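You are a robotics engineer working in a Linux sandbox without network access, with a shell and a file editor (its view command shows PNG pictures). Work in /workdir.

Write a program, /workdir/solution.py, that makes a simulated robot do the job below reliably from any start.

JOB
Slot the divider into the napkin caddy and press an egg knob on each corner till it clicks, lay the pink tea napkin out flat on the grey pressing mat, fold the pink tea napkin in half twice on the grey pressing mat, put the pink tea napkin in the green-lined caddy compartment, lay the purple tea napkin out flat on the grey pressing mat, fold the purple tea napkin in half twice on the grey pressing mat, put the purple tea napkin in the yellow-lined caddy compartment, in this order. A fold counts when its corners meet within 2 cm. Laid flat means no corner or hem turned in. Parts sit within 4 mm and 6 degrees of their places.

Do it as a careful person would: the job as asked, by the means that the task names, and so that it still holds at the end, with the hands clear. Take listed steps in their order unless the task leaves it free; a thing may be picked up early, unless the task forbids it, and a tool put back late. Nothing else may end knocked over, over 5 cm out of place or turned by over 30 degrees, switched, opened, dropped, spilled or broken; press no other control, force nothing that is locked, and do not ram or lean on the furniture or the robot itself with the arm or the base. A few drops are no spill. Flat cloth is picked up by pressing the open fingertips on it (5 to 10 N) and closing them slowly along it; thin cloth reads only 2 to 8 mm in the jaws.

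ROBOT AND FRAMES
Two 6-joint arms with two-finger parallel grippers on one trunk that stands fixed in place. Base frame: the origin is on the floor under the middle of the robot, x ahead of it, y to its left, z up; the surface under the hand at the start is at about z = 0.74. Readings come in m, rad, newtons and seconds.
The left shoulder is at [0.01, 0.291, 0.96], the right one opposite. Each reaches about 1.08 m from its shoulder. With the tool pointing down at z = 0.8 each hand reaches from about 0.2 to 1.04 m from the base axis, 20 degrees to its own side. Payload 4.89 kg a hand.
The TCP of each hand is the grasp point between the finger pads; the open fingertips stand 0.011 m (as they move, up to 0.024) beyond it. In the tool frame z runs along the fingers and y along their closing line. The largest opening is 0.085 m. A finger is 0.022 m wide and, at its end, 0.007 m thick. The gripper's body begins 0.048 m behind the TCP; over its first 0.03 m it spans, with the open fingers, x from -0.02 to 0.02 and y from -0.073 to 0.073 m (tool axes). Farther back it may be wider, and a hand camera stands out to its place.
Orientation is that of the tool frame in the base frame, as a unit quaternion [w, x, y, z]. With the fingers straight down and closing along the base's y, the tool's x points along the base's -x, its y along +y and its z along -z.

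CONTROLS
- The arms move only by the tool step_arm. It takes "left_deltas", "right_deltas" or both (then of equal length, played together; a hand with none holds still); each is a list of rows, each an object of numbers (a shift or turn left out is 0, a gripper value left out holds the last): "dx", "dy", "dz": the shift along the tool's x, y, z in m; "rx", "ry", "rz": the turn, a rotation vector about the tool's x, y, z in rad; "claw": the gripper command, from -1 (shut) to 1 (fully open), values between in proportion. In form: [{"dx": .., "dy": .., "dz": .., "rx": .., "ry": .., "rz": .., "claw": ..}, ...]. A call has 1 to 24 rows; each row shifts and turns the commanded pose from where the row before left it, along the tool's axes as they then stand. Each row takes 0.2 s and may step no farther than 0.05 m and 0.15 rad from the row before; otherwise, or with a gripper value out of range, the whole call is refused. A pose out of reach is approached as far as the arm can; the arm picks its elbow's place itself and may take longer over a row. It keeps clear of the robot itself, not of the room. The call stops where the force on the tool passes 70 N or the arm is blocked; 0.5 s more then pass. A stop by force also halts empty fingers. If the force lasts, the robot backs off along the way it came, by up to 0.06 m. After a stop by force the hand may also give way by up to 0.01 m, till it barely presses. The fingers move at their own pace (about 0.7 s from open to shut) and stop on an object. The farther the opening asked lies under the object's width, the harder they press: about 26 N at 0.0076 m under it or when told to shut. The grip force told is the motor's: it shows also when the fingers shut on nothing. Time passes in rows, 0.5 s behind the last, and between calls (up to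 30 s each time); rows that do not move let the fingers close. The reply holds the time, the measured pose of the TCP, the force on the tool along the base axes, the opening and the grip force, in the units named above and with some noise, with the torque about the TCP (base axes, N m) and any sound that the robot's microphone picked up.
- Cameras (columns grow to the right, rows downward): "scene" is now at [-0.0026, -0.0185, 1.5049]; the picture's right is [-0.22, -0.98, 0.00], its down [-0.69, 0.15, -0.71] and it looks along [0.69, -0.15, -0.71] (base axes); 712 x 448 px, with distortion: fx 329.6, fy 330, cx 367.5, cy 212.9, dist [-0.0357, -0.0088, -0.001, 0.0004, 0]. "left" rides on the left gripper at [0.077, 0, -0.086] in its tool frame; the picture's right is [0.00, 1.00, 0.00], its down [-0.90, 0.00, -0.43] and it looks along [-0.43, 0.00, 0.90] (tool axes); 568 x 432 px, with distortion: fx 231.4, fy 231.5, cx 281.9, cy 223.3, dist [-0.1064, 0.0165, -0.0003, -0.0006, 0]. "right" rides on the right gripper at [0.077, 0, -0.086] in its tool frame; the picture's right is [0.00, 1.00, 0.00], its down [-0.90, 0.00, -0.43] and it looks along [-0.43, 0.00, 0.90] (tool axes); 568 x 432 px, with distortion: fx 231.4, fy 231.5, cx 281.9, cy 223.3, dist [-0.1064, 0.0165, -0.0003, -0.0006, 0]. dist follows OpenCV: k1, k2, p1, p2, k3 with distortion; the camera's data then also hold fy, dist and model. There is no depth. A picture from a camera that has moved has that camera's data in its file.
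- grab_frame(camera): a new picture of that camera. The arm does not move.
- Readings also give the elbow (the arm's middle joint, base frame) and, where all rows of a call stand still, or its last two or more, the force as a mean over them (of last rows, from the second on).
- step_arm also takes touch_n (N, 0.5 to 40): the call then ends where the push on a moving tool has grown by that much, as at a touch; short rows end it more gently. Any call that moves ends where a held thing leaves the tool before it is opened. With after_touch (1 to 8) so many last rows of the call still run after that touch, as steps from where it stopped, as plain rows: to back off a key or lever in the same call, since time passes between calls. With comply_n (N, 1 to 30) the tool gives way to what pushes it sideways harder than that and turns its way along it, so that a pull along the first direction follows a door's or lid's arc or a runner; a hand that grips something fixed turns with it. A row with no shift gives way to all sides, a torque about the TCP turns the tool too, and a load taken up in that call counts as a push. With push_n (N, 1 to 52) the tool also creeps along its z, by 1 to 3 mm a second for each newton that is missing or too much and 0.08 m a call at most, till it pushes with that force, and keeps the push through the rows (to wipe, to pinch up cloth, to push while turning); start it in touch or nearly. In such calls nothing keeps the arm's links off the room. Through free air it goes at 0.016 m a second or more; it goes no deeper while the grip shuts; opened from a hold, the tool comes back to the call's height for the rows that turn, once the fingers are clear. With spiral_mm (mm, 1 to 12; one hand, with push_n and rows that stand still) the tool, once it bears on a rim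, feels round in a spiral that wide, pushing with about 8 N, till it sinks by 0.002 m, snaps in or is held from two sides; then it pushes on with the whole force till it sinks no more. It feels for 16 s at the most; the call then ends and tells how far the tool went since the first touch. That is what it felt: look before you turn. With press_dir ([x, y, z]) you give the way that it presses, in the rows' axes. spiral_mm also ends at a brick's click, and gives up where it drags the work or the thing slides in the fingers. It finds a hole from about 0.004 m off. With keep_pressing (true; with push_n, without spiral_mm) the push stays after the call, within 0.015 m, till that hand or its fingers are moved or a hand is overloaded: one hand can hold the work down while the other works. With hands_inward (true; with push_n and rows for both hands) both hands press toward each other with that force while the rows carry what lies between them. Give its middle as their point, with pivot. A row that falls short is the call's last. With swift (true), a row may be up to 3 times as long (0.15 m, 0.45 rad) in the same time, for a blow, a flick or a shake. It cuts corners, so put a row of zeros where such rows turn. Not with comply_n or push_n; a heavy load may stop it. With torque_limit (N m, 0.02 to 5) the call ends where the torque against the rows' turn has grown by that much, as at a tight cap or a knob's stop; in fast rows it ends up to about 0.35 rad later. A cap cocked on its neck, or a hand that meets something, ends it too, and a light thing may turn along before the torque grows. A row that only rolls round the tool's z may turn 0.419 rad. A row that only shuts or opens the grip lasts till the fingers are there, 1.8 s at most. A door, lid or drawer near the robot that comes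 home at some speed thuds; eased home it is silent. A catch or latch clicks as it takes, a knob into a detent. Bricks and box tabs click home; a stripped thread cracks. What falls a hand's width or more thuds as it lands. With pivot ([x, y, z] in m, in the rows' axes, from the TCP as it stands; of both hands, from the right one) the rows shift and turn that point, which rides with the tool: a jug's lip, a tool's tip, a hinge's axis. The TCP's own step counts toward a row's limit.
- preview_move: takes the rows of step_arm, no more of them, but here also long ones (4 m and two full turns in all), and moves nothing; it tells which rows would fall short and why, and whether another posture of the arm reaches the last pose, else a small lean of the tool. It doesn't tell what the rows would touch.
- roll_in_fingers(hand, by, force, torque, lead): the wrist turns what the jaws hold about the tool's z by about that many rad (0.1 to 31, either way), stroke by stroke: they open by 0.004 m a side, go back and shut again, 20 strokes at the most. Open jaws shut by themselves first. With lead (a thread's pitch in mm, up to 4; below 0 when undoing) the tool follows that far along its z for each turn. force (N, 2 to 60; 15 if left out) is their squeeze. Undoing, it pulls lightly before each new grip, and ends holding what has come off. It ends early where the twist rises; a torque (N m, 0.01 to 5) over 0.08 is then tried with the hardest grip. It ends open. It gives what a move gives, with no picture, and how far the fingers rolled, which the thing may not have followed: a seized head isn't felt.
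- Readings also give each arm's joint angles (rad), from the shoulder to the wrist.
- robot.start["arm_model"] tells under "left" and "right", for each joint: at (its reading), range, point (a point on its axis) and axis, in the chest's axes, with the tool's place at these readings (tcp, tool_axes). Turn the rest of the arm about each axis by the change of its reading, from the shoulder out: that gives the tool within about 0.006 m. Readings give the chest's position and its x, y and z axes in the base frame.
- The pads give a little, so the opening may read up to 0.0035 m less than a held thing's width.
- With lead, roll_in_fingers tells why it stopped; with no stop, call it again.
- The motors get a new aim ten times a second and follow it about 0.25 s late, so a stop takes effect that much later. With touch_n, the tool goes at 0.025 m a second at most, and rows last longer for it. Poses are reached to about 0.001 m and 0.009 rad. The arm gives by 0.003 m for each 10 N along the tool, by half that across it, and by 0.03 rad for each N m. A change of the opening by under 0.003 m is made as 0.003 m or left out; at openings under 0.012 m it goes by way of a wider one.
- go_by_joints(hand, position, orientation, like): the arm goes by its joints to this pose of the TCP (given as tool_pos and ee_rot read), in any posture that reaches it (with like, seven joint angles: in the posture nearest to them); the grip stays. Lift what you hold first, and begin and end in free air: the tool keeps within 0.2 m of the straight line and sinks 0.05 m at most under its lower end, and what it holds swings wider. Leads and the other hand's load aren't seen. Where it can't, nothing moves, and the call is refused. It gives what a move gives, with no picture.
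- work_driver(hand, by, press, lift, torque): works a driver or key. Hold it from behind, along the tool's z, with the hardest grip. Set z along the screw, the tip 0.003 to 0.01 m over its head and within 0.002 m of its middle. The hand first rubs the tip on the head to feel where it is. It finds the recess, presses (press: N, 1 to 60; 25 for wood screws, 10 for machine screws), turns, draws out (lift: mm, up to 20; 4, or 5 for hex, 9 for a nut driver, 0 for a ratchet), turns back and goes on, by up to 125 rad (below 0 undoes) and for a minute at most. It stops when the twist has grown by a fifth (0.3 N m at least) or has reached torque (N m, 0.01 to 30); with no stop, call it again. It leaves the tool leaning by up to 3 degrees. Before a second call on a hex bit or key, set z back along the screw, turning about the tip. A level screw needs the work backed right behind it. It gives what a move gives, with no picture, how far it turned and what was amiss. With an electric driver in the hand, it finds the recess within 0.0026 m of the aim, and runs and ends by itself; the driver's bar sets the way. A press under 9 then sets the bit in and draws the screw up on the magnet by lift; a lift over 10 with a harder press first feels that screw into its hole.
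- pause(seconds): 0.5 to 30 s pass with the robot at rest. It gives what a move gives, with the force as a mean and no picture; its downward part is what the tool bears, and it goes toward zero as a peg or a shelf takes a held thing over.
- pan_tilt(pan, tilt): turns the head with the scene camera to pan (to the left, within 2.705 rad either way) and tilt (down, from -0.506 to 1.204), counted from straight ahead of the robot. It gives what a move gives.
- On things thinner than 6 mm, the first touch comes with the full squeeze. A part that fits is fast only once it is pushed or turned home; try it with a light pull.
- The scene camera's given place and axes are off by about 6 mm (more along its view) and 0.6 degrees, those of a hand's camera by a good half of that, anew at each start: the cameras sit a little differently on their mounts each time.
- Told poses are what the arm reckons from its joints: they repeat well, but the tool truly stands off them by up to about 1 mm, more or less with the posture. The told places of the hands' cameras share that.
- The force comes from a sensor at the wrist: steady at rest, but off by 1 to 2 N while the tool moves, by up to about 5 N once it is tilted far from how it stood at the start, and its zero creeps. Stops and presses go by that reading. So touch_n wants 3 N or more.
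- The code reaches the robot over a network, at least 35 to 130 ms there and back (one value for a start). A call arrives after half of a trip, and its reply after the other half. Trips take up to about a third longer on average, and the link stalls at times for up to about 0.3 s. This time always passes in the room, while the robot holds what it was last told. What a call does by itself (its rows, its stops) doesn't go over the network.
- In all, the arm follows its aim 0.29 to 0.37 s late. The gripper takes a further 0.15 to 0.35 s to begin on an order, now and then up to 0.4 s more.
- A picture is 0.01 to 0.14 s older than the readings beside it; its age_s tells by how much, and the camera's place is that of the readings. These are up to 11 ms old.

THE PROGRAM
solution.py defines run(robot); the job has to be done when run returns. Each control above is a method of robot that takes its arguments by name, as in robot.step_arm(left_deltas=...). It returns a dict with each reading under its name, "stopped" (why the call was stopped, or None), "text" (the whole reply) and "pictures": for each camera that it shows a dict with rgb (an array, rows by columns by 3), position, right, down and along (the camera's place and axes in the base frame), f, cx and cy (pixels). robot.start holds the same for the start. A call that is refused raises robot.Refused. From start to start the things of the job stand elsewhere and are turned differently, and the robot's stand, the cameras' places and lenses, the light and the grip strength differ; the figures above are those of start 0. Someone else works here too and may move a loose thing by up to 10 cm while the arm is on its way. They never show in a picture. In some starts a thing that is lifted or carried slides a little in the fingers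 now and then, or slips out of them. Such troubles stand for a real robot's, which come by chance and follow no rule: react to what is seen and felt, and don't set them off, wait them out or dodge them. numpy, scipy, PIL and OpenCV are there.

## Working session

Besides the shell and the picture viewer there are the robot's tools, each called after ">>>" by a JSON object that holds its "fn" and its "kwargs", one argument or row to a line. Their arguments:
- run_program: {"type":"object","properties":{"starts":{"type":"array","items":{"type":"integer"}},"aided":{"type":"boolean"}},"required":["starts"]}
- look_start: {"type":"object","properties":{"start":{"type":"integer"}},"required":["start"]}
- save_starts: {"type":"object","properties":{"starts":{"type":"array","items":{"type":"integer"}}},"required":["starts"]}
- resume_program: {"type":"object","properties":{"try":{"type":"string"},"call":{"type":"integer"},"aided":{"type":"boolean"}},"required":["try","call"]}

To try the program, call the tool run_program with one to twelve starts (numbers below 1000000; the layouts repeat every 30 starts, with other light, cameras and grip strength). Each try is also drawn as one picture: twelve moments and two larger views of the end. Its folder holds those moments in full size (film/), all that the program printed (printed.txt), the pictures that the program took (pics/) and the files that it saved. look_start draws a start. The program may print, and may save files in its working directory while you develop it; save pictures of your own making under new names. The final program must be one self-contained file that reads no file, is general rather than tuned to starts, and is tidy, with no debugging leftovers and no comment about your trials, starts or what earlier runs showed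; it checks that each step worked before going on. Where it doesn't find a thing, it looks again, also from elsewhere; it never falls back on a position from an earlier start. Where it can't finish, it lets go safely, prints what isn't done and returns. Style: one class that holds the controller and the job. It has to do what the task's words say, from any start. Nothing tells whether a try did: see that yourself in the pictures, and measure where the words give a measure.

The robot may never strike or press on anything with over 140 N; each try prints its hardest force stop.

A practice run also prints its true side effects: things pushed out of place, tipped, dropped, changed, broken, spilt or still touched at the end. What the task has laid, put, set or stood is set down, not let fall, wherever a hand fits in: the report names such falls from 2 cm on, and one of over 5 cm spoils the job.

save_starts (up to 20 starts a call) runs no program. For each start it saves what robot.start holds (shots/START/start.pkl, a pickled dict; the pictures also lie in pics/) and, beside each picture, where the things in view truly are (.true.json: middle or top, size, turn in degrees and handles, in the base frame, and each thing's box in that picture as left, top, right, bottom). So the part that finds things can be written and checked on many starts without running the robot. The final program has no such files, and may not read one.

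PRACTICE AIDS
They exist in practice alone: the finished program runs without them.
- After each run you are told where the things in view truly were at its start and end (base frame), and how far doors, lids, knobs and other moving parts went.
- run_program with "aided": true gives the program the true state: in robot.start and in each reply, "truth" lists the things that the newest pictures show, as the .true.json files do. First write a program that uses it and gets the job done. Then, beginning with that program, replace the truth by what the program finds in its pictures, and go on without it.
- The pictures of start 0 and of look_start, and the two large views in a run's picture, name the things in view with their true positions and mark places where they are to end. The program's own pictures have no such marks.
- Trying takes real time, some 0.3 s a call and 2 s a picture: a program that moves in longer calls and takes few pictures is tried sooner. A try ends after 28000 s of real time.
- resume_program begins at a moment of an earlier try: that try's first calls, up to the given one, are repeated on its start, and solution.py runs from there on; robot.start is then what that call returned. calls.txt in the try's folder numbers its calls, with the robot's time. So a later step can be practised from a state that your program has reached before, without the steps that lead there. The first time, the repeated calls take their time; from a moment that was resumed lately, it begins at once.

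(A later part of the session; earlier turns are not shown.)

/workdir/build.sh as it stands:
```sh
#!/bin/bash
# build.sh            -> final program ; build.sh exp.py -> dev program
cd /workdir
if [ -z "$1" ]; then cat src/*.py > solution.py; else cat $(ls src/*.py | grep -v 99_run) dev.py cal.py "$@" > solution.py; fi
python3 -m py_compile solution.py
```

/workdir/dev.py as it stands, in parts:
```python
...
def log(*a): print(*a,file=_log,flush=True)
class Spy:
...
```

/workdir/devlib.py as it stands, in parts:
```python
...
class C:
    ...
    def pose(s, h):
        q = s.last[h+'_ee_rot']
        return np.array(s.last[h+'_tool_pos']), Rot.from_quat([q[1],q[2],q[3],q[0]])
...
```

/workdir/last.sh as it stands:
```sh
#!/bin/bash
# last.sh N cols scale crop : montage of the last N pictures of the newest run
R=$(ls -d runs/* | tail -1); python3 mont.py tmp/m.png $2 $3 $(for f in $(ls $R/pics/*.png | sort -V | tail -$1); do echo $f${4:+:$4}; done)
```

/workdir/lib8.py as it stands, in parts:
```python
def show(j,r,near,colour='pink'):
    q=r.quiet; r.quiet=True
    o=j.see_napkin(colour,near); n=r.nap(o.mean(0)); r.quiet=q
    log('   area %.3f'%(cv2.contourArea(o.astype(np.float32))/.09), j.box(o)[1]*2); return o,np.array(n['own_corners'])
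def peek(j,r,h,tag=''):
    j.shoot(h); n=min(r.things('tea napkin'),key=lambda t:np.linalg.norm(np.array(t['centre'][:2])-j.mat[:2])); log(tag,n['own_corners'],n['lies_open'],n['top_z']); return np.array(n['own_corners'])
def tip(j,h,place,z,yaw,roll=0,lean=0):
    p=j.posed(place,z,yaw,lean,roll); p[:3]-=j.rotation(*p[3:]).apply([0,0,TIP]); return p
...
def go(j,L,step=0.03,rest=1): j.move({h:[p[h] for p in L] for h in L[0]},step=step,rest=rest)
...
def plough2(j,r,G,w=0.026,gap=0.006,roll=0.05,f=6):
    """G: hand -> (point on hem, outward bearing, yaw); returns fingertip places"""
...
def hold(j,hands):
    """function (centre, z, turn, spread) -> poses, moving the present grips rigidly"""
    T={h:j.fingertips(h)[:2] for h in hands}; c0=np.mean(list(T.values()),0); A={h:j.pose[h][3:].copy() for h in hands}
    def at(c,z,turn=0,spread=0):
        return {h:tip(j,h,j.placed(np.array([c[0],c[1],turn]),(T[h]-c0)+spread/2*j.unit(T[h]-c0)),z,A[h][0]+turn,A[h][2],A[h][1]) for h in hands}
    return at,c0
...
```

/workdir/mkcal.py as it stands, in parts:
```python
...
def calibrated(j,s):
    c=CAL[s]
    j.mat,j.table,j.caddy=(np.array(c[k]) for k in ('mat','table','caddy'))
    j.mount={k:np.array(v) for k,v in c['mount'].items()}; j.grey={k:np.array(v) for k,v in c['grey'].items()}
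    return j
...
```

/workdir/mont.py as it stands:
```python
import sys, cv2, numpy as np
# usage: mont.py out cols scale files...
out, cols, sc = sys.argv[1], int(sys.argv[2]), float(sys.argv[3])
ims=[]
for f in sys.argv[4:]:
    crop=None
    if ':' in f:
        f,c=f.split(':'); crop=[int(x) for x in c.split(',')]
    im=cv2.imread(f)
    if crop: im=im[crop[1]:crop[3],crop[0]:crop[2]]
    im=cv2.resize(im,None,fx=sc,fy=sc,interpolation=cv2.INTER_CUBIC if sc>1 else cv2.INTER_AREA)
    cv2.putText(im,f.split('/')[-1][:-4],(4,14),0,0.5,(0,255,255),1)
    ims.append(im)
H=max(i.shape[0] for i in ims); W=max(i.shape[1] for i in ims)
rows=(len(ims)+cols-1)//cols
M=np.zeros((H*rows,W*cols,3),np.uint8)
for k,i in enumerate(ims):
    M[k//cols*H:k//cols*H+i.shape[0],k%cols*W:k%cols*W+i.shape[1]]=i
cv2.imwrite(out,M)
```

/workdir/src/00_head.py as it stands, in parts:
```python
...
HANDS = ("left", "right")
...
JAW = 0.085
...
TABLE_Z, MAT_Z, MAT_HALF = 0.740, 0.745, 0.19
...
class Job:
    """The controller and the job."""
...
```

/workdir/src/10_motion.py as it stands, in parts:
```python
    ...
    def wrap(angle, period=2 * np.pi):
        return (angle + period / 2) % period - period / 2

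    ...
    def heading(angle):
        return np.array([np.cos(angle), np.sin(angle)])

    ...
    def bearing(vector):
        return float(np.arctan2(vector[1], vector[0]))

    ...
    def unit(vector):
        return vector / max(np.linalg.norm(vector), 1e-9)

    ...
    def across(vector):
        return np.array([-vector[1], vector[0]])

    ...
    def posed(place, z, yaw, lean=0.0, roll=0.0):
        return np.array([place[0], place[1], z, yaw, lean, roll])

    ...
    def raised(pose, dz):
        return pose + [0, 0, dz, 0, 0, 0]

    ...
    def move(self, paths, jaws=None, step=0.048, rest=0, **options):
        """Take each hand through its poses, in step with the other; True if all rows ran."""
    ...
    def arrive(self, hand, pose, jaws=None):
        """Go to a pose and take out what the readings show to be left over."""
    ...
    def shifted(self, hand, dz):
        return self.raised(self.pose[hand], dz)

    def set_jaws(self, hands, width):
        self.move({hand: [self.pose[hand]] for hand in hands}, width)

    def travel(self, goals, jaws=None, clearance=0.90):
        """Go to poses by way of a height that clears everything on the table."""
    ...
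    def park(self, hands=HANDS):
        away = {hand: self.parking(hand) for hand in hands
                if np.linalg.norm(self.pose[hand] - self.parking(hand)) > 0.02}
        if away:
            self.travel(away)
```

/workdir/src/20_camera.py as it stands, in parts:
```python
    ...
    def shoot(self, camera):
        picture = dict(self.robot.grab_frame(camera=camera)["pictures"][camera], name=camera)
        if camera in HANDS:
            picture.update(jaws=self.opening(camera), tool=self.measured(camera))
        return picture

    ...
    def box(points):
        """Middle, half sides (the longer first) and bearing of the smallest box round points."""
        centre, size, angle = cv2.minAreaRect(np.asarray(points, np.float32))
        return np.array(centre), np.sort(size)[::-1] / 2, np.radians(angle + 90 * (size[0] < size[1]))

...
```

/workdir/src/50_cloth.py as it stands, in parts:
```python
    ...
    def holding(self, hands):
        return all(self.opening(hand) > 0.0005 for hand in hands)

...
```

View /workdir/tmp/m.png

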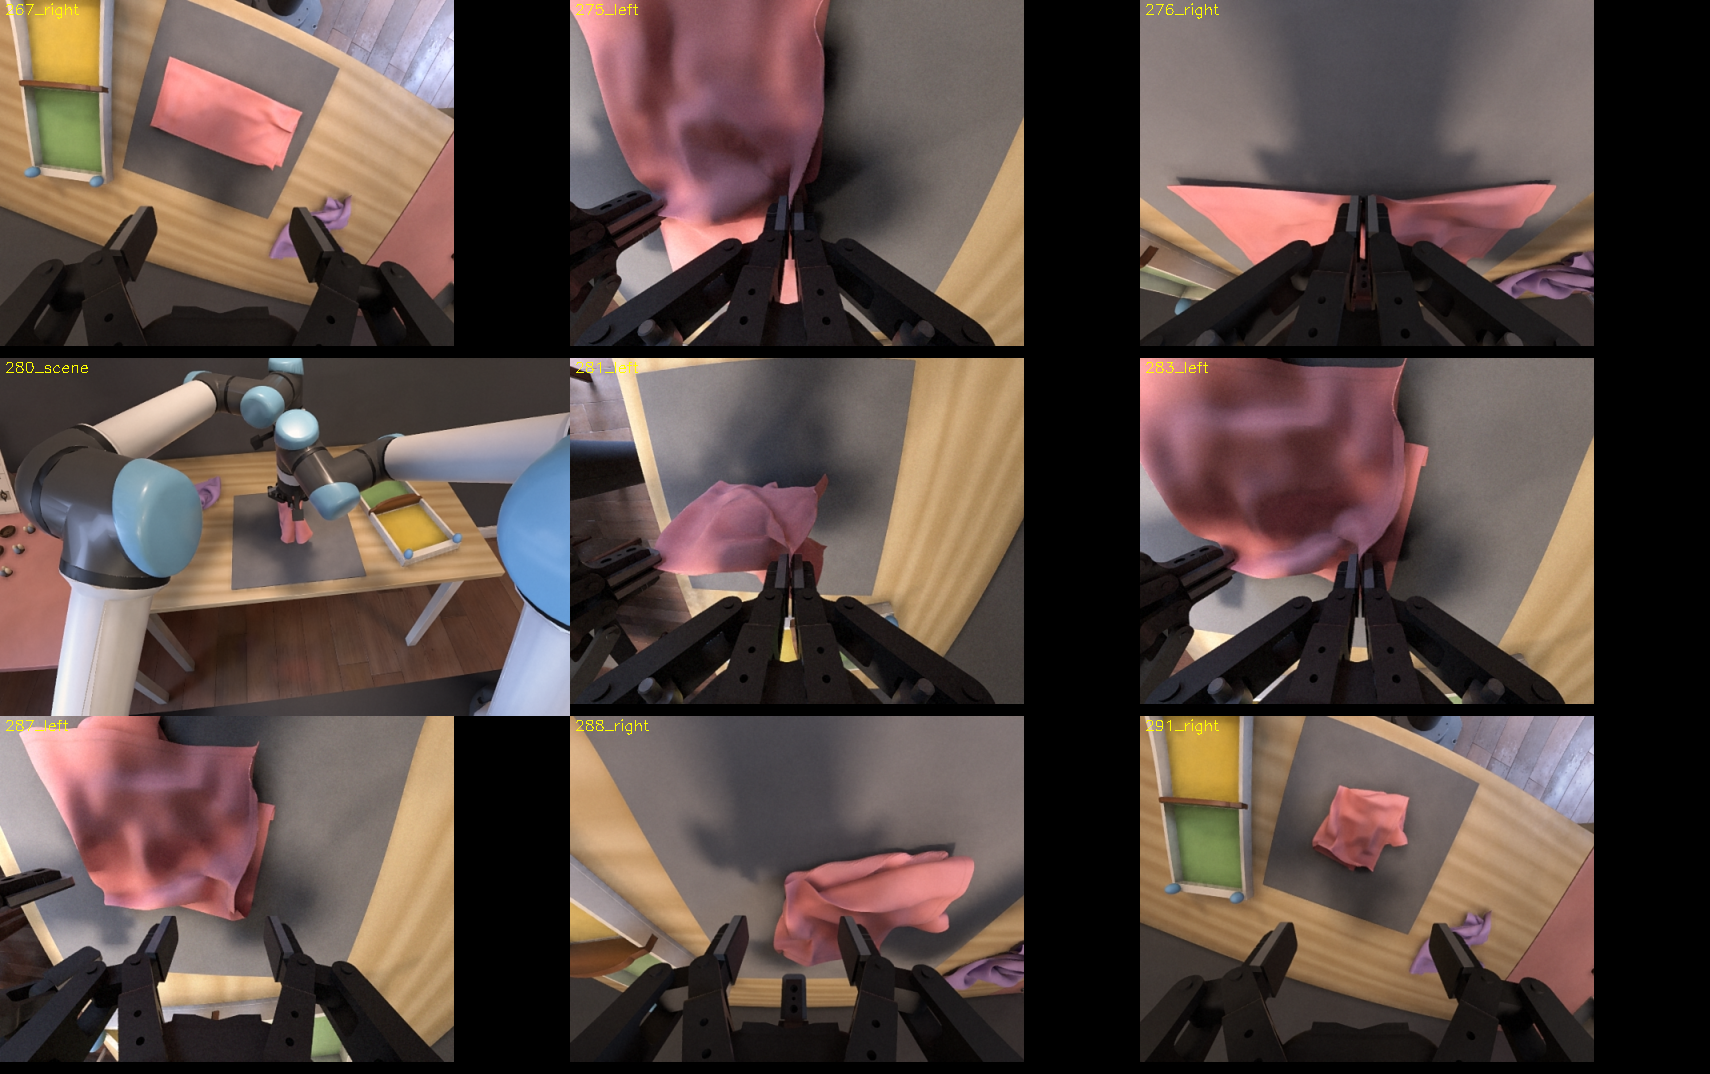

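```bash
cd /workdir
cat > lib9.py <<'E'
def scoop(j,r,h,pt,nb,yaw,w,gap,draw,f,t1=0.0018,t2=0.0034,cap=0.15,shots=False):
    nn=j.heading(nb); sg=np.sign(j.across(j.heading(yaw))@nn)
    def at(inner,width,t): return tip(j,h,pt-(inner-width/2)*nn,MAT_Z,yaw,-sg*min(t/(width+0.007),cap))
    def do(q,wd,rest):
        q[2]=j.pose[h][2]; j.move({h:[q]},wd,rest=rest,push_n=f)
        M,F=np.array(j.reading[h+'_moment']),np.array(j.reading[h+'_ft_force']); log('   bears at %.1f mm'%(1000*(-(M[:2]@j.across(nn))-0.024*(F[:2]@nn))/F[2]))
        if shots: j.shoot(h)
    i0=w-gap
    j.travel({h:j.raised(at(i0,w,t1),0.03)},w,0.82); j.arrive(h,j.raised(at(i0,w,t1),0.002))
    do(at(i0,w,t1),w,2)
    if draw: do(at(i0+draw,w,t1),w,1)
    do(at(i0+draw,w,t2),w,1)
    for s in (0.66,0.33,0): do(at(i0+draw,w*s,t2),w*s,1 if s else 3)
    j.move({h:[j.raised(at(i0+draw,0,0),0.015)]},step=0.01)
E
cat > e16.py <<'E'
def run(robot):
    r=Spy(robot); j=calibrated(Job(r),7); m=j.mat
    o,C=show(j,r,m[:2]); c,half,b=j.box(o); long=j.heading(j.wrap(b,np.pi)%np.pi); n=-j.across(long); nb=j.bearing(n); log(c,half,long,n)
    c=c-0.004*long
    mid=o[np.abs((o-c)@long)<0.02]; far=c+((mid-c)@n).max()*n; near=c+((mid-c)@n).min()*n
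    j.park(['right'])
    scoop(j,r,'left',far,nb,nb-np.pi/2,0.036,0.010,0.011,12,shots=True)
    at,c0=hold(j,['left']); go(j,[at(c0,0.79)],0.02,2); peek(j,r,'left','up')
    j.travel({'right':j.posed((0.83,-0.17),0.80,2.3,0.9)},JAW); j.shoot('right')
E
./build.sh lib8.py lib9.py e16.py
```

```text
(no output)
```

>>> {"fn": "resume_program", "kwargs": {
  "try": "028_start7",
  "call": 219,
  "aided": true
}}

```text
start 7: the program ran to its end; ended at 397 s after 25 calls; force stops 0; side effects: nc pink napkin is still touched; picture: runs/034_start7/film.png
truly, at the start (base frame, m): napkin caddy middle [0.704, -0.407, 0.76], turned 103.0 degrees; caddy divider middle [0.697, -0.124, 0.771], turned -79.0 degrees; egg knob middle [0.781, -0.016, 0.76], turned -84.0 degrees; egg knob middle [0.523, 0.014, 0.76], turned 85.0 degrees; egg knob middle [0.519, -0.042, 0.76], turned 164.0 degrees; egg knob middle [0.612, -0.158, 0.76], turned -159.0 degrees; tea napkin middle [0.534, 0.286, 0.762], its own corners [[0.551, 0.381, 0.741], [0.557, 0.276, 0.74], [0.502, 0.181, 0.741], [0.556, 0.292, 0.795]], 18% lying open; grey pressing mat top [0.653, -0.058, 0.745], turned -90.0 degrees; green-lined caddy compartment top [0.798, -0.385, 0.748], turned 103.0 degrees; tea napkin middle [0.823, 0.264, 0.755], its own corners [[0.704, 0.305, 0.751], [0.734, 0.247, 0.747], [0.946, 0.23, 0.741], [0.855, 0.38, 0.744]], 30% lying open; yellow-lined caddy compartment top [0.611, -0.429, 0.748], turned 103.0 degrees
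truly, at the end (base frame, m): napkin caddy middle [0.705, -0.407, 0.76], turned 103.0 degrees; egg knob middle [0.533, -0.534, 0.788], turned -138.0 degrees; egg knob middle [0.915, -0.444, 0.788], turned 43.0 degrees; egg knob middle [0.876, -0.281, 0.788], turned 142.0 degrees; tea napkin middle [0.647, -0.055, 0.752], its own corners [[0.717, -0.2, 0.772], [0.72, -0.187, 0.746], [0.708, 0.099, 0.748], [0.723, 0.063, 0.757]], 47% lying open; grey pressing mat top [0.653, -0.058, 0.745], turned -90.0 degrees; tea napkin middle [0.823, 0.264, 0.755], its own corners [[0.704, 0.305, 0.751], [0.734, 0.247, 0.747], [0.946, 0.23, 0.741], [0.855, 0.38, 0.744]], 30% lying open
```

```bash
cd /workdir; cat runs/034_start7/log.txt | cut -c1-250; ./last.sh 8 4 1.3 150,60,420,300
```

```text
   TRUE nap [0.651, -0.055, 0.748] [[0.724, -0.207, 0.748], [0.721, -0.193, 0.746], [0.707, 0.102, 0.748], [0.719, 0.083, 0.76]] 0.5 0.761
   area 0.511 [0.3153 0.1539]
[ 0.6524 -0.0527] [0.1577 0.077 ] [0.013  0.9999] [ 0.9999 -0.013 ]
  . t=370.9/7 n16 r 0.4604 -0.5607 1.0782 f-0.3+0.4+0.2 o85.1 g0  
  . t=375.6/11 n18 l 0.7240 -0.0568 0.8002 f+0.7-0.2+0.3 o36.0 g0  
  . t=376.7/13 n2 l 0.7242 -0.0563 0.7722 f-0.1-0.4+0.6 o36.0 g0  
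  . t=377.8/15 n2 l 0.7232 -0.0570 0.7714 f+0.3-0.1+0.4 o36.0 g0  
  . t=378.9/16 n2 l 0.7233 -0.0570 0.7715 f+0.3-0.1+0.3 o36.0 g0  
  . t=380.0/18 n2 l 0.7222 -0.0580 0.7716 f+0.1+0.0+0.0 o36.0 g0  
  . t=381.2/22 n3 l 0.7228 -0.0582 0.7684 f-1.0+1.5+14.6 o37.1 g3 {'push_n': 12} 
   bears at 2.4 mm
  . t=382.4/28 n2 l 0.7140 -0.0579 0.7687 f+6.8-0.8+9.3 o37.1 g3 {'push_n': 12} 
   bears at -6.8 mm
  . t=383.5/33 n2 l 0.7147 -0.0580 0.7692 f+2.5+1.6+14.4 o36.7 g2 {'push_n': 12} 
   bears at 16.0 mm
  . t=385.3/38 n2 l 0.7111 -0.0580 0.7704 f+9.3-0.4+12.9 o25.2 g4 {'push_n': 12} 
   bears at 9.8 mm
  . t=386.4/43 n2 l 0.7061 -0.0579 0.7706 f+9.3-0.1+10.6 o13.6 g4 {'push_n': 12} 
   bears at -2.2 mm
  . t=388.0/48 n4 l 0.6993 -0.0578 0.7702 f+6.4-0.4+10.3 o5.6 g6 {'push_n': 12} 
   bears at -12.1 mm
  . t=389.7/53 n2 l 0.6917 -0.0574 0.7775 f+0.2-0.8-0.1 o1.8 g29  
  . t=391.2/57 n4 l 0.6915 -0.0575 0.8138 f+0.1-0.5+0.0 o1.8 g30  
up [[0.716, -0.2, 0.774], [0.72, -0.187, 0.746], [0.708, 0.099, 0.748], [0.723, 0.063, 0.757]] 0.47 0.799
  . t=396.9/73 n24 r 0.8290 -0.1689 0.8001 f-1.6+1.2-0.6 o85.1 g0  
```

View /workdir/tmp/m.png

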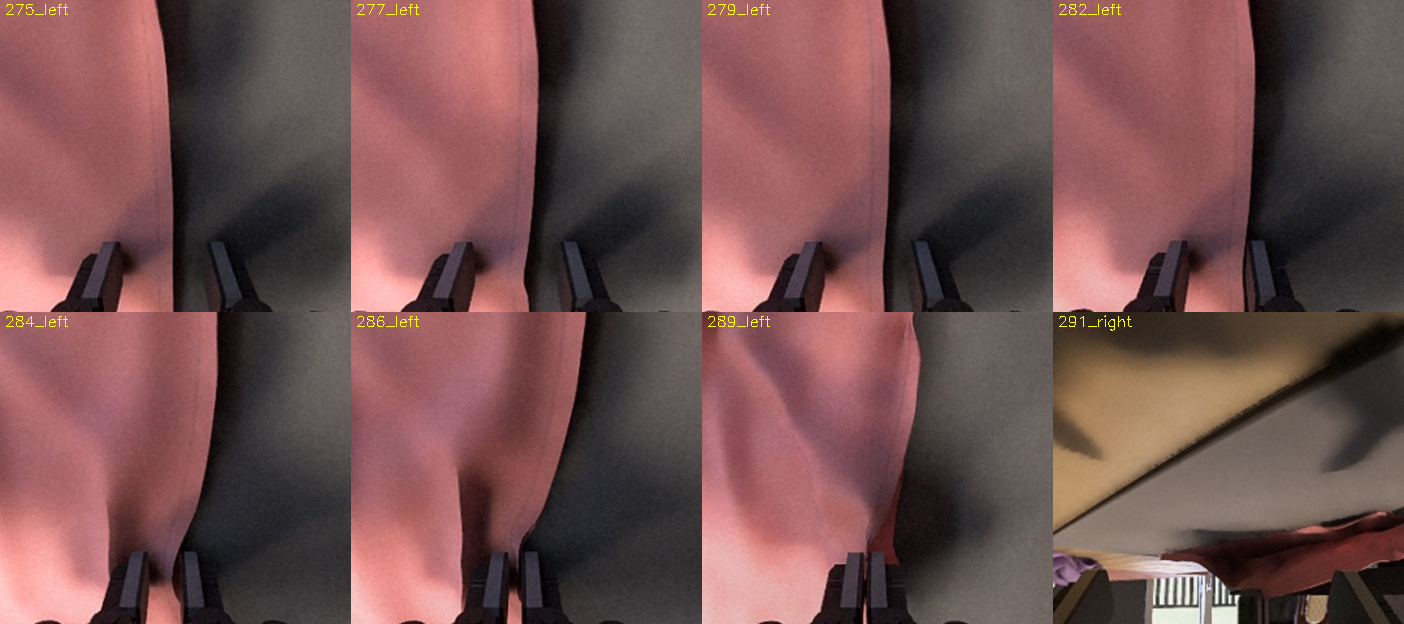

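```bash
cd /workdir; python3 - <<'E'
from PIL import Image
a=Image.open('runs/034_start7/pics/291_right.png').rotate(180).crop((100,80,460,260)).resize((1440,720),Image.LANCZOS)
import numpy as np
a=Image.fromarray((255*(np.array(a)/255.)**0.6).astype('uint8')); a.save('tmp/m.png')
E
```

```text
(no output)
```

View /workdir/tmp/m.png

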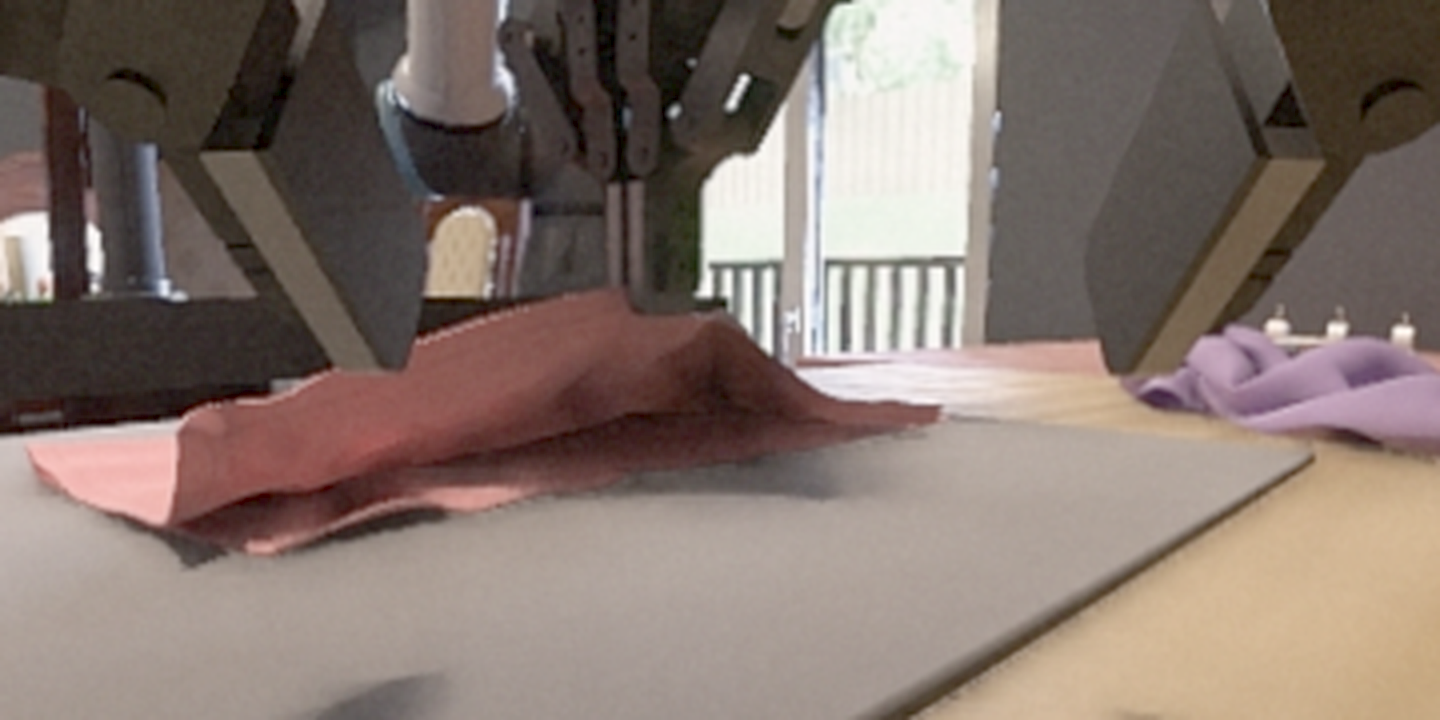

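```bash
cd /workdir; cat cam.py; cat runs/034_start7/pics/289_left.json | head -40; python3 mont.py tmp/m.png 2 1.4 runs/034_start7/pics/289_left.png runs/033_start7/pics/275_left.png
```

```text
import json, numpy as np, cv2
def load(f):
    d=json.load(open(f[:-4]+'.json')); d={k:(np.array(v) if isinstance(v,list) else v) for k,v in d.items()}
    d['rgb']=cv2.imread(f)[:,:,::-1].copy(); return d
def K(p): return np.array([[p['f'],0,p['cx']],[0,p['fy'],p['cy']],[0,0,1]])
def proj(p,X):
    X=np.atleast_2d(X)-p['position']; A=np.array([p['right'],p['down'],p['along']])
    c=X@A.T; x,y=c[:,0]/c[:,2],c[:,1]/c[:,2]; k1,k2,p1,p2,k3=p['dist']; r=x*x+y*y; s=1+r*(k1+r*(k2+r*k3))
    return np.stack([p['f']*(x*s+2*p1*x*y+p2*(r+2*x*x))+p['cx'],p['fy']*(y*s+p1*(r+2*y*y)+2*p2*x*y)+p['cy']],1)
def ortho(p,c,yaw,w,h,z,res):
    u=np.array([np.cos(yaw),np.sin(yaw),0]); v=np.array([-u[1],u[0],0])
    a,b=np.meshgrid(np.arange(-w,w+1)*res,np.arange(-h,h+1)*res)
    X=np.array([c[0],c[1],z])+a[...,None]*u-b[...,None]*v
    m=proj(p,X.reshape(-1,3)).reshape(*a.shape,2).astype(np.float32)
    return cv2.remap(p['rgb'],m[...,0],m[...,1],cv2.INTER_CUBIC)
{"position": [0.6922, 0.0196, 0.9003], "right": [1.0, -0.0091, 0.0001], "down": [-0.0083, -0.9035, 0.4283], "along": [-0.0037, -0.4283, -0.9036], "f": 231.4, "cx": 281.9, "cy": 223.3, "fy": 231.5, "dist": [-0.1064, 0.0165, -0.0003, -0.0006, 0], "model": "radial", "age_s": 0.082}
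```

View /workdir/tmp/m.png

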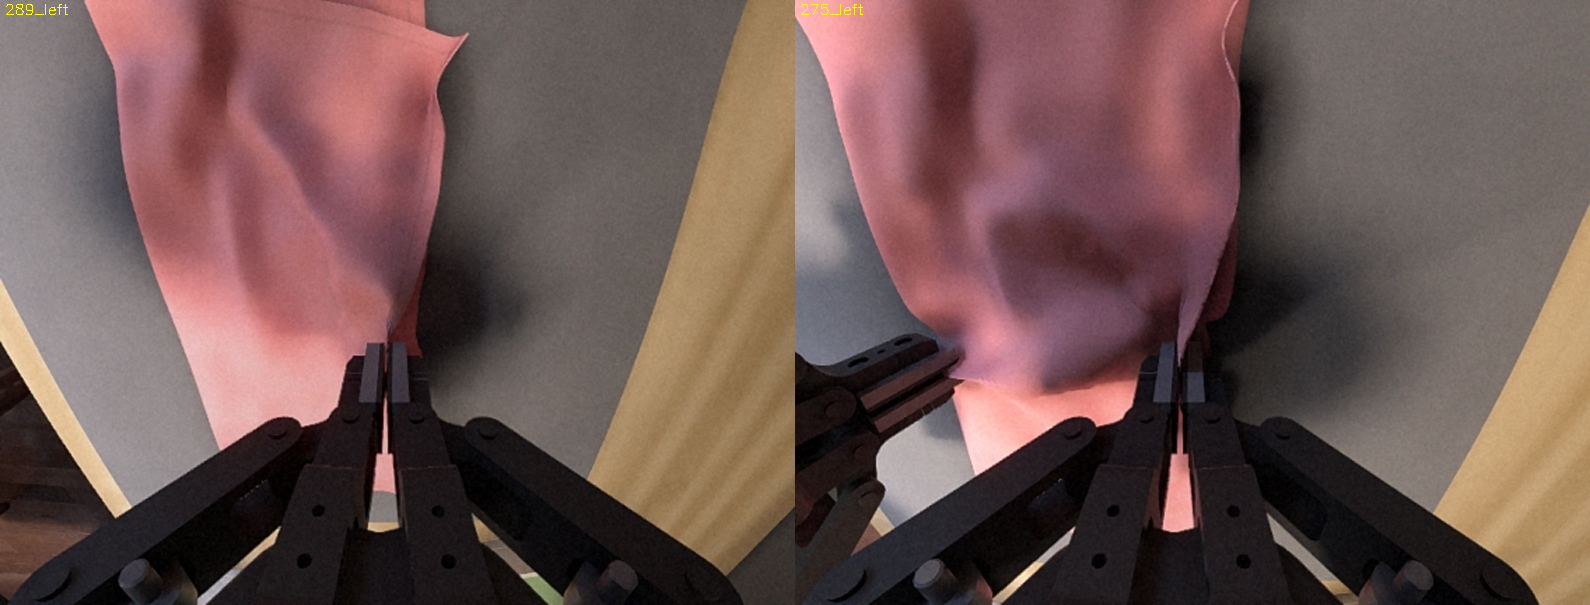

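```bash
cd /workdir; sed -n 183,222p runs/028_start7/calls.txt | cut -c1-120; grep -v '^  \.' runs/028_start7/log.txt | cut -c1-200
```

```text
183 304.9 s step_arm
184 306.0 s step_arm
185 307.3 s step_arm
186 308.6 s step_arm
187 310.2 s step_arm
188 311.3 s step_arm
189 311.4 s grab_frame
190 314.7 s step_arm
191 316.1 s step_arm
192 317.6 s step_arm
193 317.7 s grab_frame
194 322.2 s step_arm
195 322.2 s grab_frame
196 323.7 s step_arm
197 324.8 s step_arm
198 324.9 s grab_frame
199 324.9 s grab_frame
200 328.8 s step_arm
201 332.1 s step_arm
202 332.1 s grab_frame
203 336.9 s step_arm
204 338.1 s step_arm
205 339.4 s step_arm
206 346.3 s step_arm
207 347.4 s step_arm
208 349.4 s step_arm
209 350.9 s step_arm
210 351.0 s grab_frame
211 351.0 s grab_frame
212 355.3 s step_arm
213 356.8 s step_arm
214 357.9 s step_arm
215 358.0 s grab_frame
216 358.0 s grab_frame
217 361.9 s step_arm
218 365.2 s step_arm
219 365.3 s grab_frame
pinched [[0.773, -0.199, 0.76], [0.536, -0.187, 0.757], [0.539, 0.089, 0.77], [0.806, 0.081, 0.758]] 0.83 0.77
down [[0.796, -0.222, 0.747], [0.503, -0.198, 0.746], [0.516, 0.084, 0.767], [0.792, 0.067, 0.762]] 0.93 0.769
free [[0.796, -0.222, 0.747], [0.502, -0.201, 0.746], [0.509, 0.084, 0.75], [0.792, 0.067, 0.762]] 0.97 0.762
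free [[0.796, -0.222, 0.747], [0.502, -0.201, 0.746], [0.509, 0.084, 0.75], [0.792, 0.067, 0.762]] 0.97 0.762
   TRUE nap [0.652, -0.07, 0.747] [[0.796, -0.222, 0.747], [0.502, -0.201, 0.746], [0.509, 0.084, 0.75], [0.792, 0.067, 0.762]] 0.97 0.762
   area 0.976 [0.305  0.3018]
hung [[0.668, -0.215, 0.792], [0.649, -0.203, 0.792], [0.642, 0.087, 0.802], [0.679, 0.068, 0.801]] 0.1 0.938
free [[0.724, -0.207, 0.748], [0.721, -0.193, 0.746], [0.707, 0.102, 0.748], [0.719, 0.083, 0.76]] 0.5 0.761
free [[0.724, -0.207, 0.748], [0.721, -0.193, 0.746], [0.707, 0.102, 0.748], [0.719, 0.083, 0.76]] 0.5 0.761
   TRUE nap [0.651, -0.055, 0.748] [[0.724, -0.207, 0.748], [0.721, -0.193, 0.746], [0.707, 0.102, 0.748], [0.719, 0.083, 0.76]] 0.5 0.761
   area 0.511 [0.3145 0.1542]
```

```bash
cd /workdir
cat >> lib9.py <<'E'
def f3(j,r,n,target,length,inset,back,which,aside=0.0):
    """held hem has outward normal n; target = where the open edge's middle should end; inset = grip from hem"""
    at,c0=hold(j,HANDS); L=length-inset; z0=MAT_Z
    go(j,[at(c0-0.10*n,z0+0.12),at(c0-0.16*n,z0+L+0.025)],0.04)
    top=target+0.045*n
    go(j,[at(top,z0+L+0.02,0,0.002)],0.03,3); j.shoot('scene'); peek(j,r,'left','hung')
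    H=length/2-inset
    go(j,[at(target-0.03*n,z0+L-0.03,0,0.002),at(target-(length/2+0.03)*n,z0+H+0.005,0,0.002),at(target-(length/2-0.01)*n,z0+H,0,0.002)],0.025,2)
    j.shoot('scene'); j.shoot('right'); C=peek(j,r,'left','half')
    mid,turn=which(C); goal=mid-(inset+back)*n+aside*j.across(n); log('goal',goal,turn)
    go(j,[at(goal-0.02*n,z0+0.03,turn,0.002),at(goal,z0+0.009,turn,0.002)],0.02,2); j.shoot('right'); peek(j,r,'left','down')
    j.set_jaws(HANDS,0.016); j.move({h:[j.shifted(h,0.04)] for h in HANDS},step=0.02); j.set_jaws(HANDS,0.06); j.shoot('right'); peek(j,r,'left','free')
E
cat > e17.py <<'E'
def run(robot):
    r=Spy(robot); j=calibrated(Job(r),7); m=j.mat
    N=np.array([[.509,.084],[.502,-.201]]); u=j.unit(N[0]-N[1]); line=j.bearing(u); nb=line+np.pi/2; n=j.heading(nb)
    T=plough2(j,r,{'left':(N[0]-0.04*u,nb,line-np.pi),'right':(N[1]+0.04*u,nb,line)}); j.shoot('right'); peek(j,r,'left','pinched')
    if not j.holding(HANDS): return
    def which(C): return (C[0,:2]+C[3,:2])/2, 0.0
    f3(j,r,n,m[:2]+[-0.085,0],0.30,0.02,0.003,which)
    o,C=show(j,r,m[:2]); log('pairs',C[1]-C[0],C[2]-C[3])
E
./build.sh lib8.py lib9.py e17.py
```

```text
(no output)
```

>>> {"fn": "resume_program", "kwargs": {
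  "try": "028_start7",
  "call": 202,
  "aided": true
}}

```text
start 7: the program ran to its end; ended at 367 s after 27 calls; force stops 0; side effects: none; picture: runs/035_start7/film.png
truly, at the start (base frame, m): napkin caddy middle [0.704, -0.407, 0.76], turned 103.0 degrees; caddy divider middle [0.697, -0.124, 0.771], turned -79.0 degrees; egg knob middle [0.781, -0.016, 0.76], turned -84.0 degrees; egg knob middle [0.523, 0.014, 0.76], turned 85.0 degrees; egg knob middle [0.519, -0.042, 0.76], turned 164.0 degrees; egg knob middle [0.612, -0.158, 0.76], turned -159.0 degrees; tea napkin middle [0.534, 0.286, 0.762], its own corners [[0.551, 0.381, 0.741], [0.557, 0.276, 0.74], [0.502, 0.181, 0.741], [0.556, 0.292, 0.795]], 18% lying open; grey pressing mat top [0.653, -0.058, 0.745], turned -90.0 degrees; green-lined caddy compartment top [0.798, -0.385, 0.748], turned 103.0 degrees; tea napkin middle [0.823, 0.264, 0.755], its own corners [[0.704, 0.305, 0.751], [0.734, 0.247, 0.747], [0.946, 0.23, 0.741], [0.855, 0.38, 0.744]], 30% lying open; yellow-lined caddy compartment top [0.611, -0.429, 0.748], turned 103.0 degrees
truly, at the end (base frame, m): napkin caddy middle [0.705, -0.407, 0.76], turned 103.0 degrees; caddy divider middle [0.705, -0.408, 0.778], turned -77.0 degrees; egg knob middle [0.915, -0.444, 0.788], turned 43.0 degrees; egg knob middle [0.876, -0.281, 0.788], turned 142.0 degrees; egg knob middle [0.495, -0.37, 0.788], turned 170.0 degrees; tea napkin middle [0.627, -0.078, 0.75], its own corners [[0.574, -0.217, 0.745], [0.582, -0.22, 0.751], [0.575, 0.058, 0.754], [0.568, 0.061, 0.746]], 48% lying open; grey pressing mat top [0.653, -0.058, 0.745], turned -90.0 degrees; green-lined caddy compartment top [0.798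, -0.385, 0.748], turned 103.0 degrees; tea napkin middle [0.823, 0.264, 0.755], its own corners [[0.704, 0.305, 0.751], [0.734, 0.247, 0.747], [0.946, 0.23, 0.741], [0.855, 0.38, 0.744]], 30% lying open; yellow-lined caddy compartment top [0.611, -0.429, 0.748], turned 103.0 degrees
```

```bash
cd /workdir; cat runs/035_start7/log.txt | cut -c1-200; ./last.sh 12 4 0.7
```

```text
  . t=336.9/3 n16 l 0.5151 0.0447 0.7990 f+0.2+0.2+0.9 o25.5 g0 r 0.5086 -0.1621 0.7997 f+0.1-0.7+0.5 o25.9 g0  
  . t=338.0/4 n2 l 0.5155 0.0444 0.7698 f+0.1-0.5+0.8 o25.5 g0 r 0.5089 -0.1620 0.7710 f-1.1+0.0+0.9 o25.9 g0  
  . t=339.2/6 n3 l 0.5157 0.0445 0.7695 f-0.3+0.2+7.4 o25.9 g0 r 0.5091 -0.1622 0.7698 f-1.3-0.3+5.9 o25.9 g0 {'push_n': 6} 
  . t=340.5/9 n3 l 0.5204 0.0450 0.7699 f-2.1-0.5+3.7 o14.0 g0 r 0.5147 -0.1624 0.7703 f-2.9-0.6+6.0 o14.0 g0 {'push_n': 6} 
  . t=342.2/13 n5 l 0.5276 0.0443 0.7700 f-2.4+0.2+5.4 o1.8 g30 r 0.5225 -0.1621 0.7708 f-0.9-0.4+6.3 o3.2 g8 {'push_n': 6} 
  . t=343.3/16 n2 l 0.5281 0.0444 0.7820 f+0.1-0.6-0.4 o1.8 g29 r 0.5223 -0.1625 0.7824 f-0.4-0.3+0.1 o2.1 g4  
pinched [[0.793, -0.224, 0.747], [0.504, -0.197, 0.752], [0.519, 0.081, 0.769], [0.791, 0.065, 0.762]] 0.92 0.77
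  . t=346.1/23 n10 l 0.6871 0.0400 1.0730 f+0.3-0.1-0.4 o1.8 g30 r 0.6817 -0.1657 1.0730 f-1.0-0.2-0.4 o2.1 g4  
  . t=348.6/27 n9 l 0.5250 0.0475 1.0672 f+0.7-1.1+0.3 o1.8 g30 r 0.5196 -0.1605 1.0678 f+0.1+0.2+0.3 o2.1 g4  
hung [[0.554, -0.216, 0.77], [0.499, -0.193, 1.045], [0.534, 0.085, 1.054], [0.561, 0.063, 0.771]] 0.1 1.055
  . t=352.6/37 n16 l 0.7102 0.0435 0.8975 f+0.6-0.9+0.3 o1.8 g30 r 0.7045 -0.1644 0.8980 f-0.2+0.3+0.2 o2.1 g4  
half [[0.574, -0.216, 0.745], [0.684, -0.198, 0.874], [0.713, 0.082, 0.885], [0.568, 0.061, 0.746]] 0.55 0.885
goal [ 0.594  -0.0781] 0.0
  . t=355.7/46 n11 l 0.5963 0.0261 0.7768 f+0.4-1.0+0.7 o1.8 g30 r 0.5903 -0.1823 0.7773 f-0.3+0.7+1.1 o2.1 g5  
down [[0.574, -0.217, 0.745], [0.581, -0.22, 0.747], [0.577, 0.055, 0.759], [0.568, 0.061, 0.746]] 0.47 0.782
  . t=357.3/51 n1 l 0.5964 0.0261 0.7768 f+0.2-0.4+0.8 o15.7 g0 r 0.5903 -0.1823 0.7774 f-0.3-0.2+0.5 o16.1 g0  
  . t=358.4/54 n2 l 0.5963 0.0259 0.8162 f+0.1+0.2-0.2 o15.7 g0 r 0.5898 -0.1823 0.8167 f+0.3-0.1+0.3 o16.1 g0  
  . t=360.0/55 n1 l 0.5963 0.0259 0.8162 f+0.2+0.0-0.5 o60.5 g0 r 0.5899 -0.1822 0.8167 f+0.3-0.1+0.3 o59.8 g0  
free [[0.574, -0.217, 0.745], [0.582, -0.22, 0.751], [0.575, 0.058, 0.754], [0.568, 0.061, 0.746]] 0.48 0.777
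   TRUE nap [0.627, -0.078, 0.75] [[0.574, -0.217, 0.745], [0.582, -0.22, 0.751], [0.575, 0.058, 0.754], [0.568, 0.061, 0.746]] 0.48 0.777
   area 0.488 [0.3116 0.1587]
pairs [ 0.008 -0.003  0.006] [ 0.007 -0.003  0.008]
```

View /workdir/tmp/m.png

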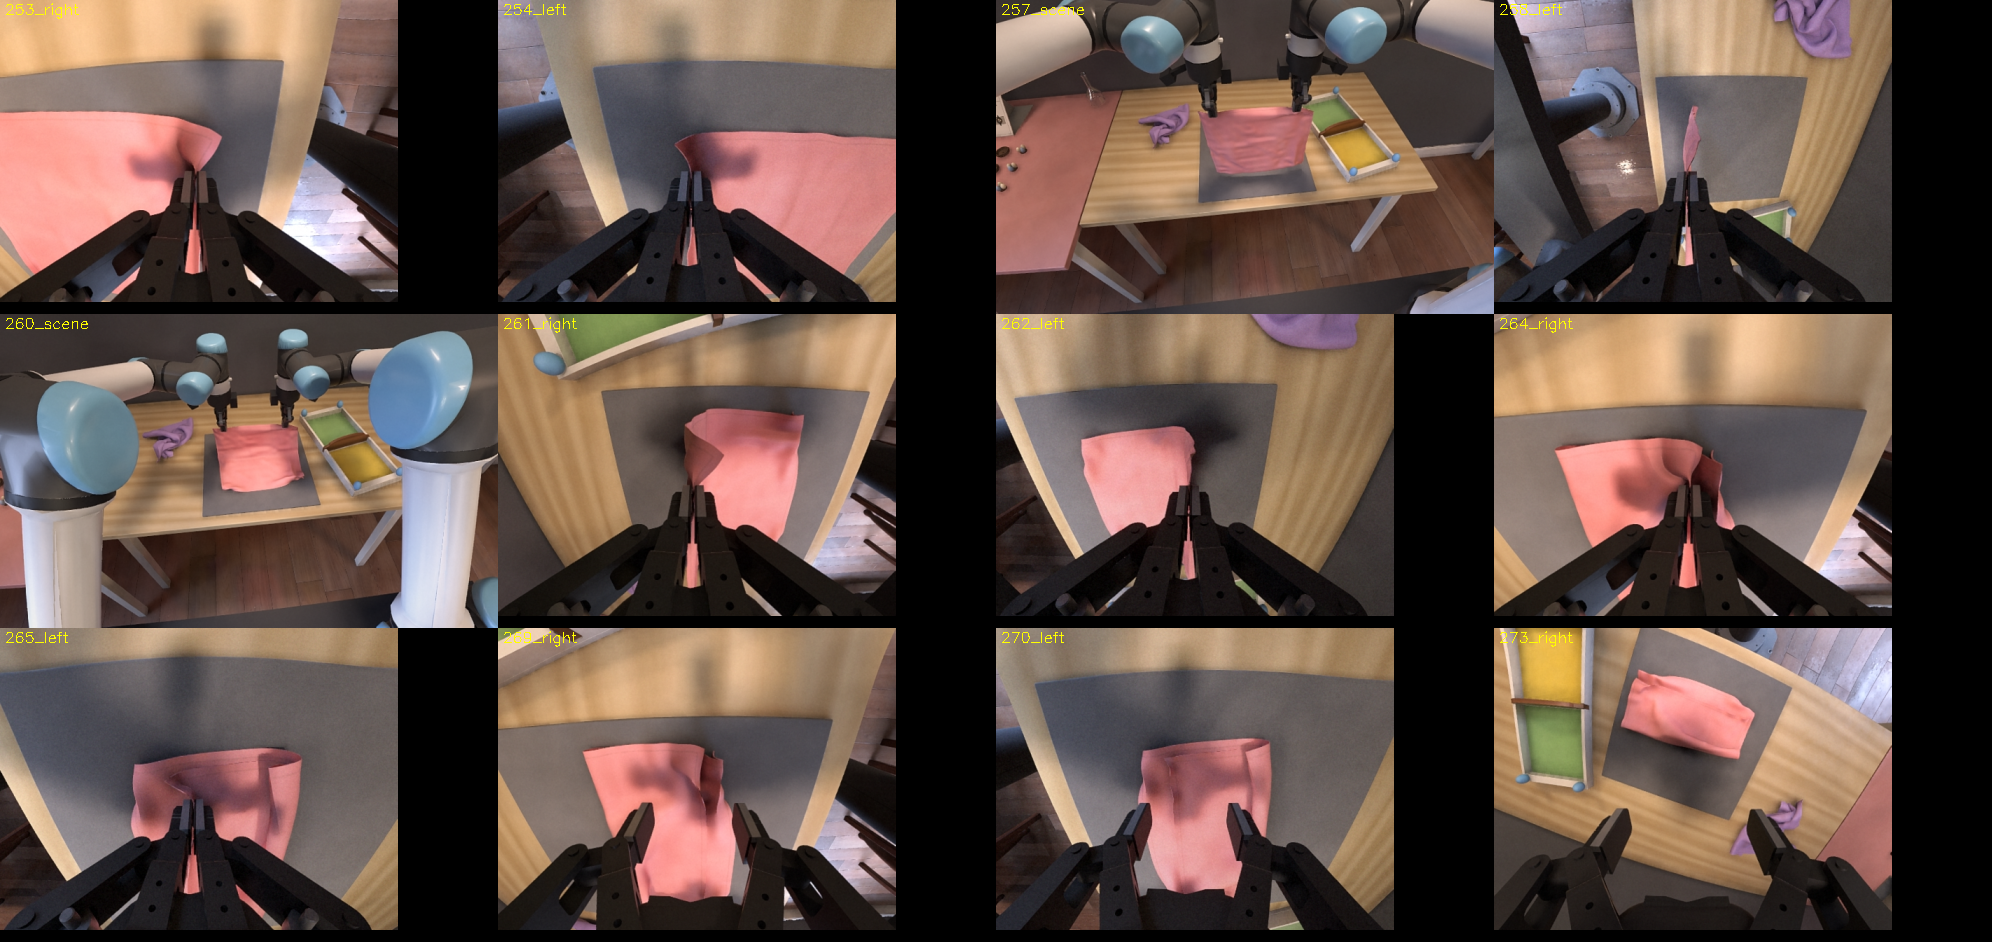

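```bash
cd /workdir; R=runs/035_start7/pics; python3 mont.py tmp/m.png 3 2.4 $R/257_scene.png:260,110,500,290 $R/260_scene.png:260,110,500,290 $R/273_right.png:140,30,380,210 $R/269_right.png:110,130,350,310 $R/270_left.png:180,130,420,310 $R/262_left.png:100,120,340,300
```

```text
(no output)
```

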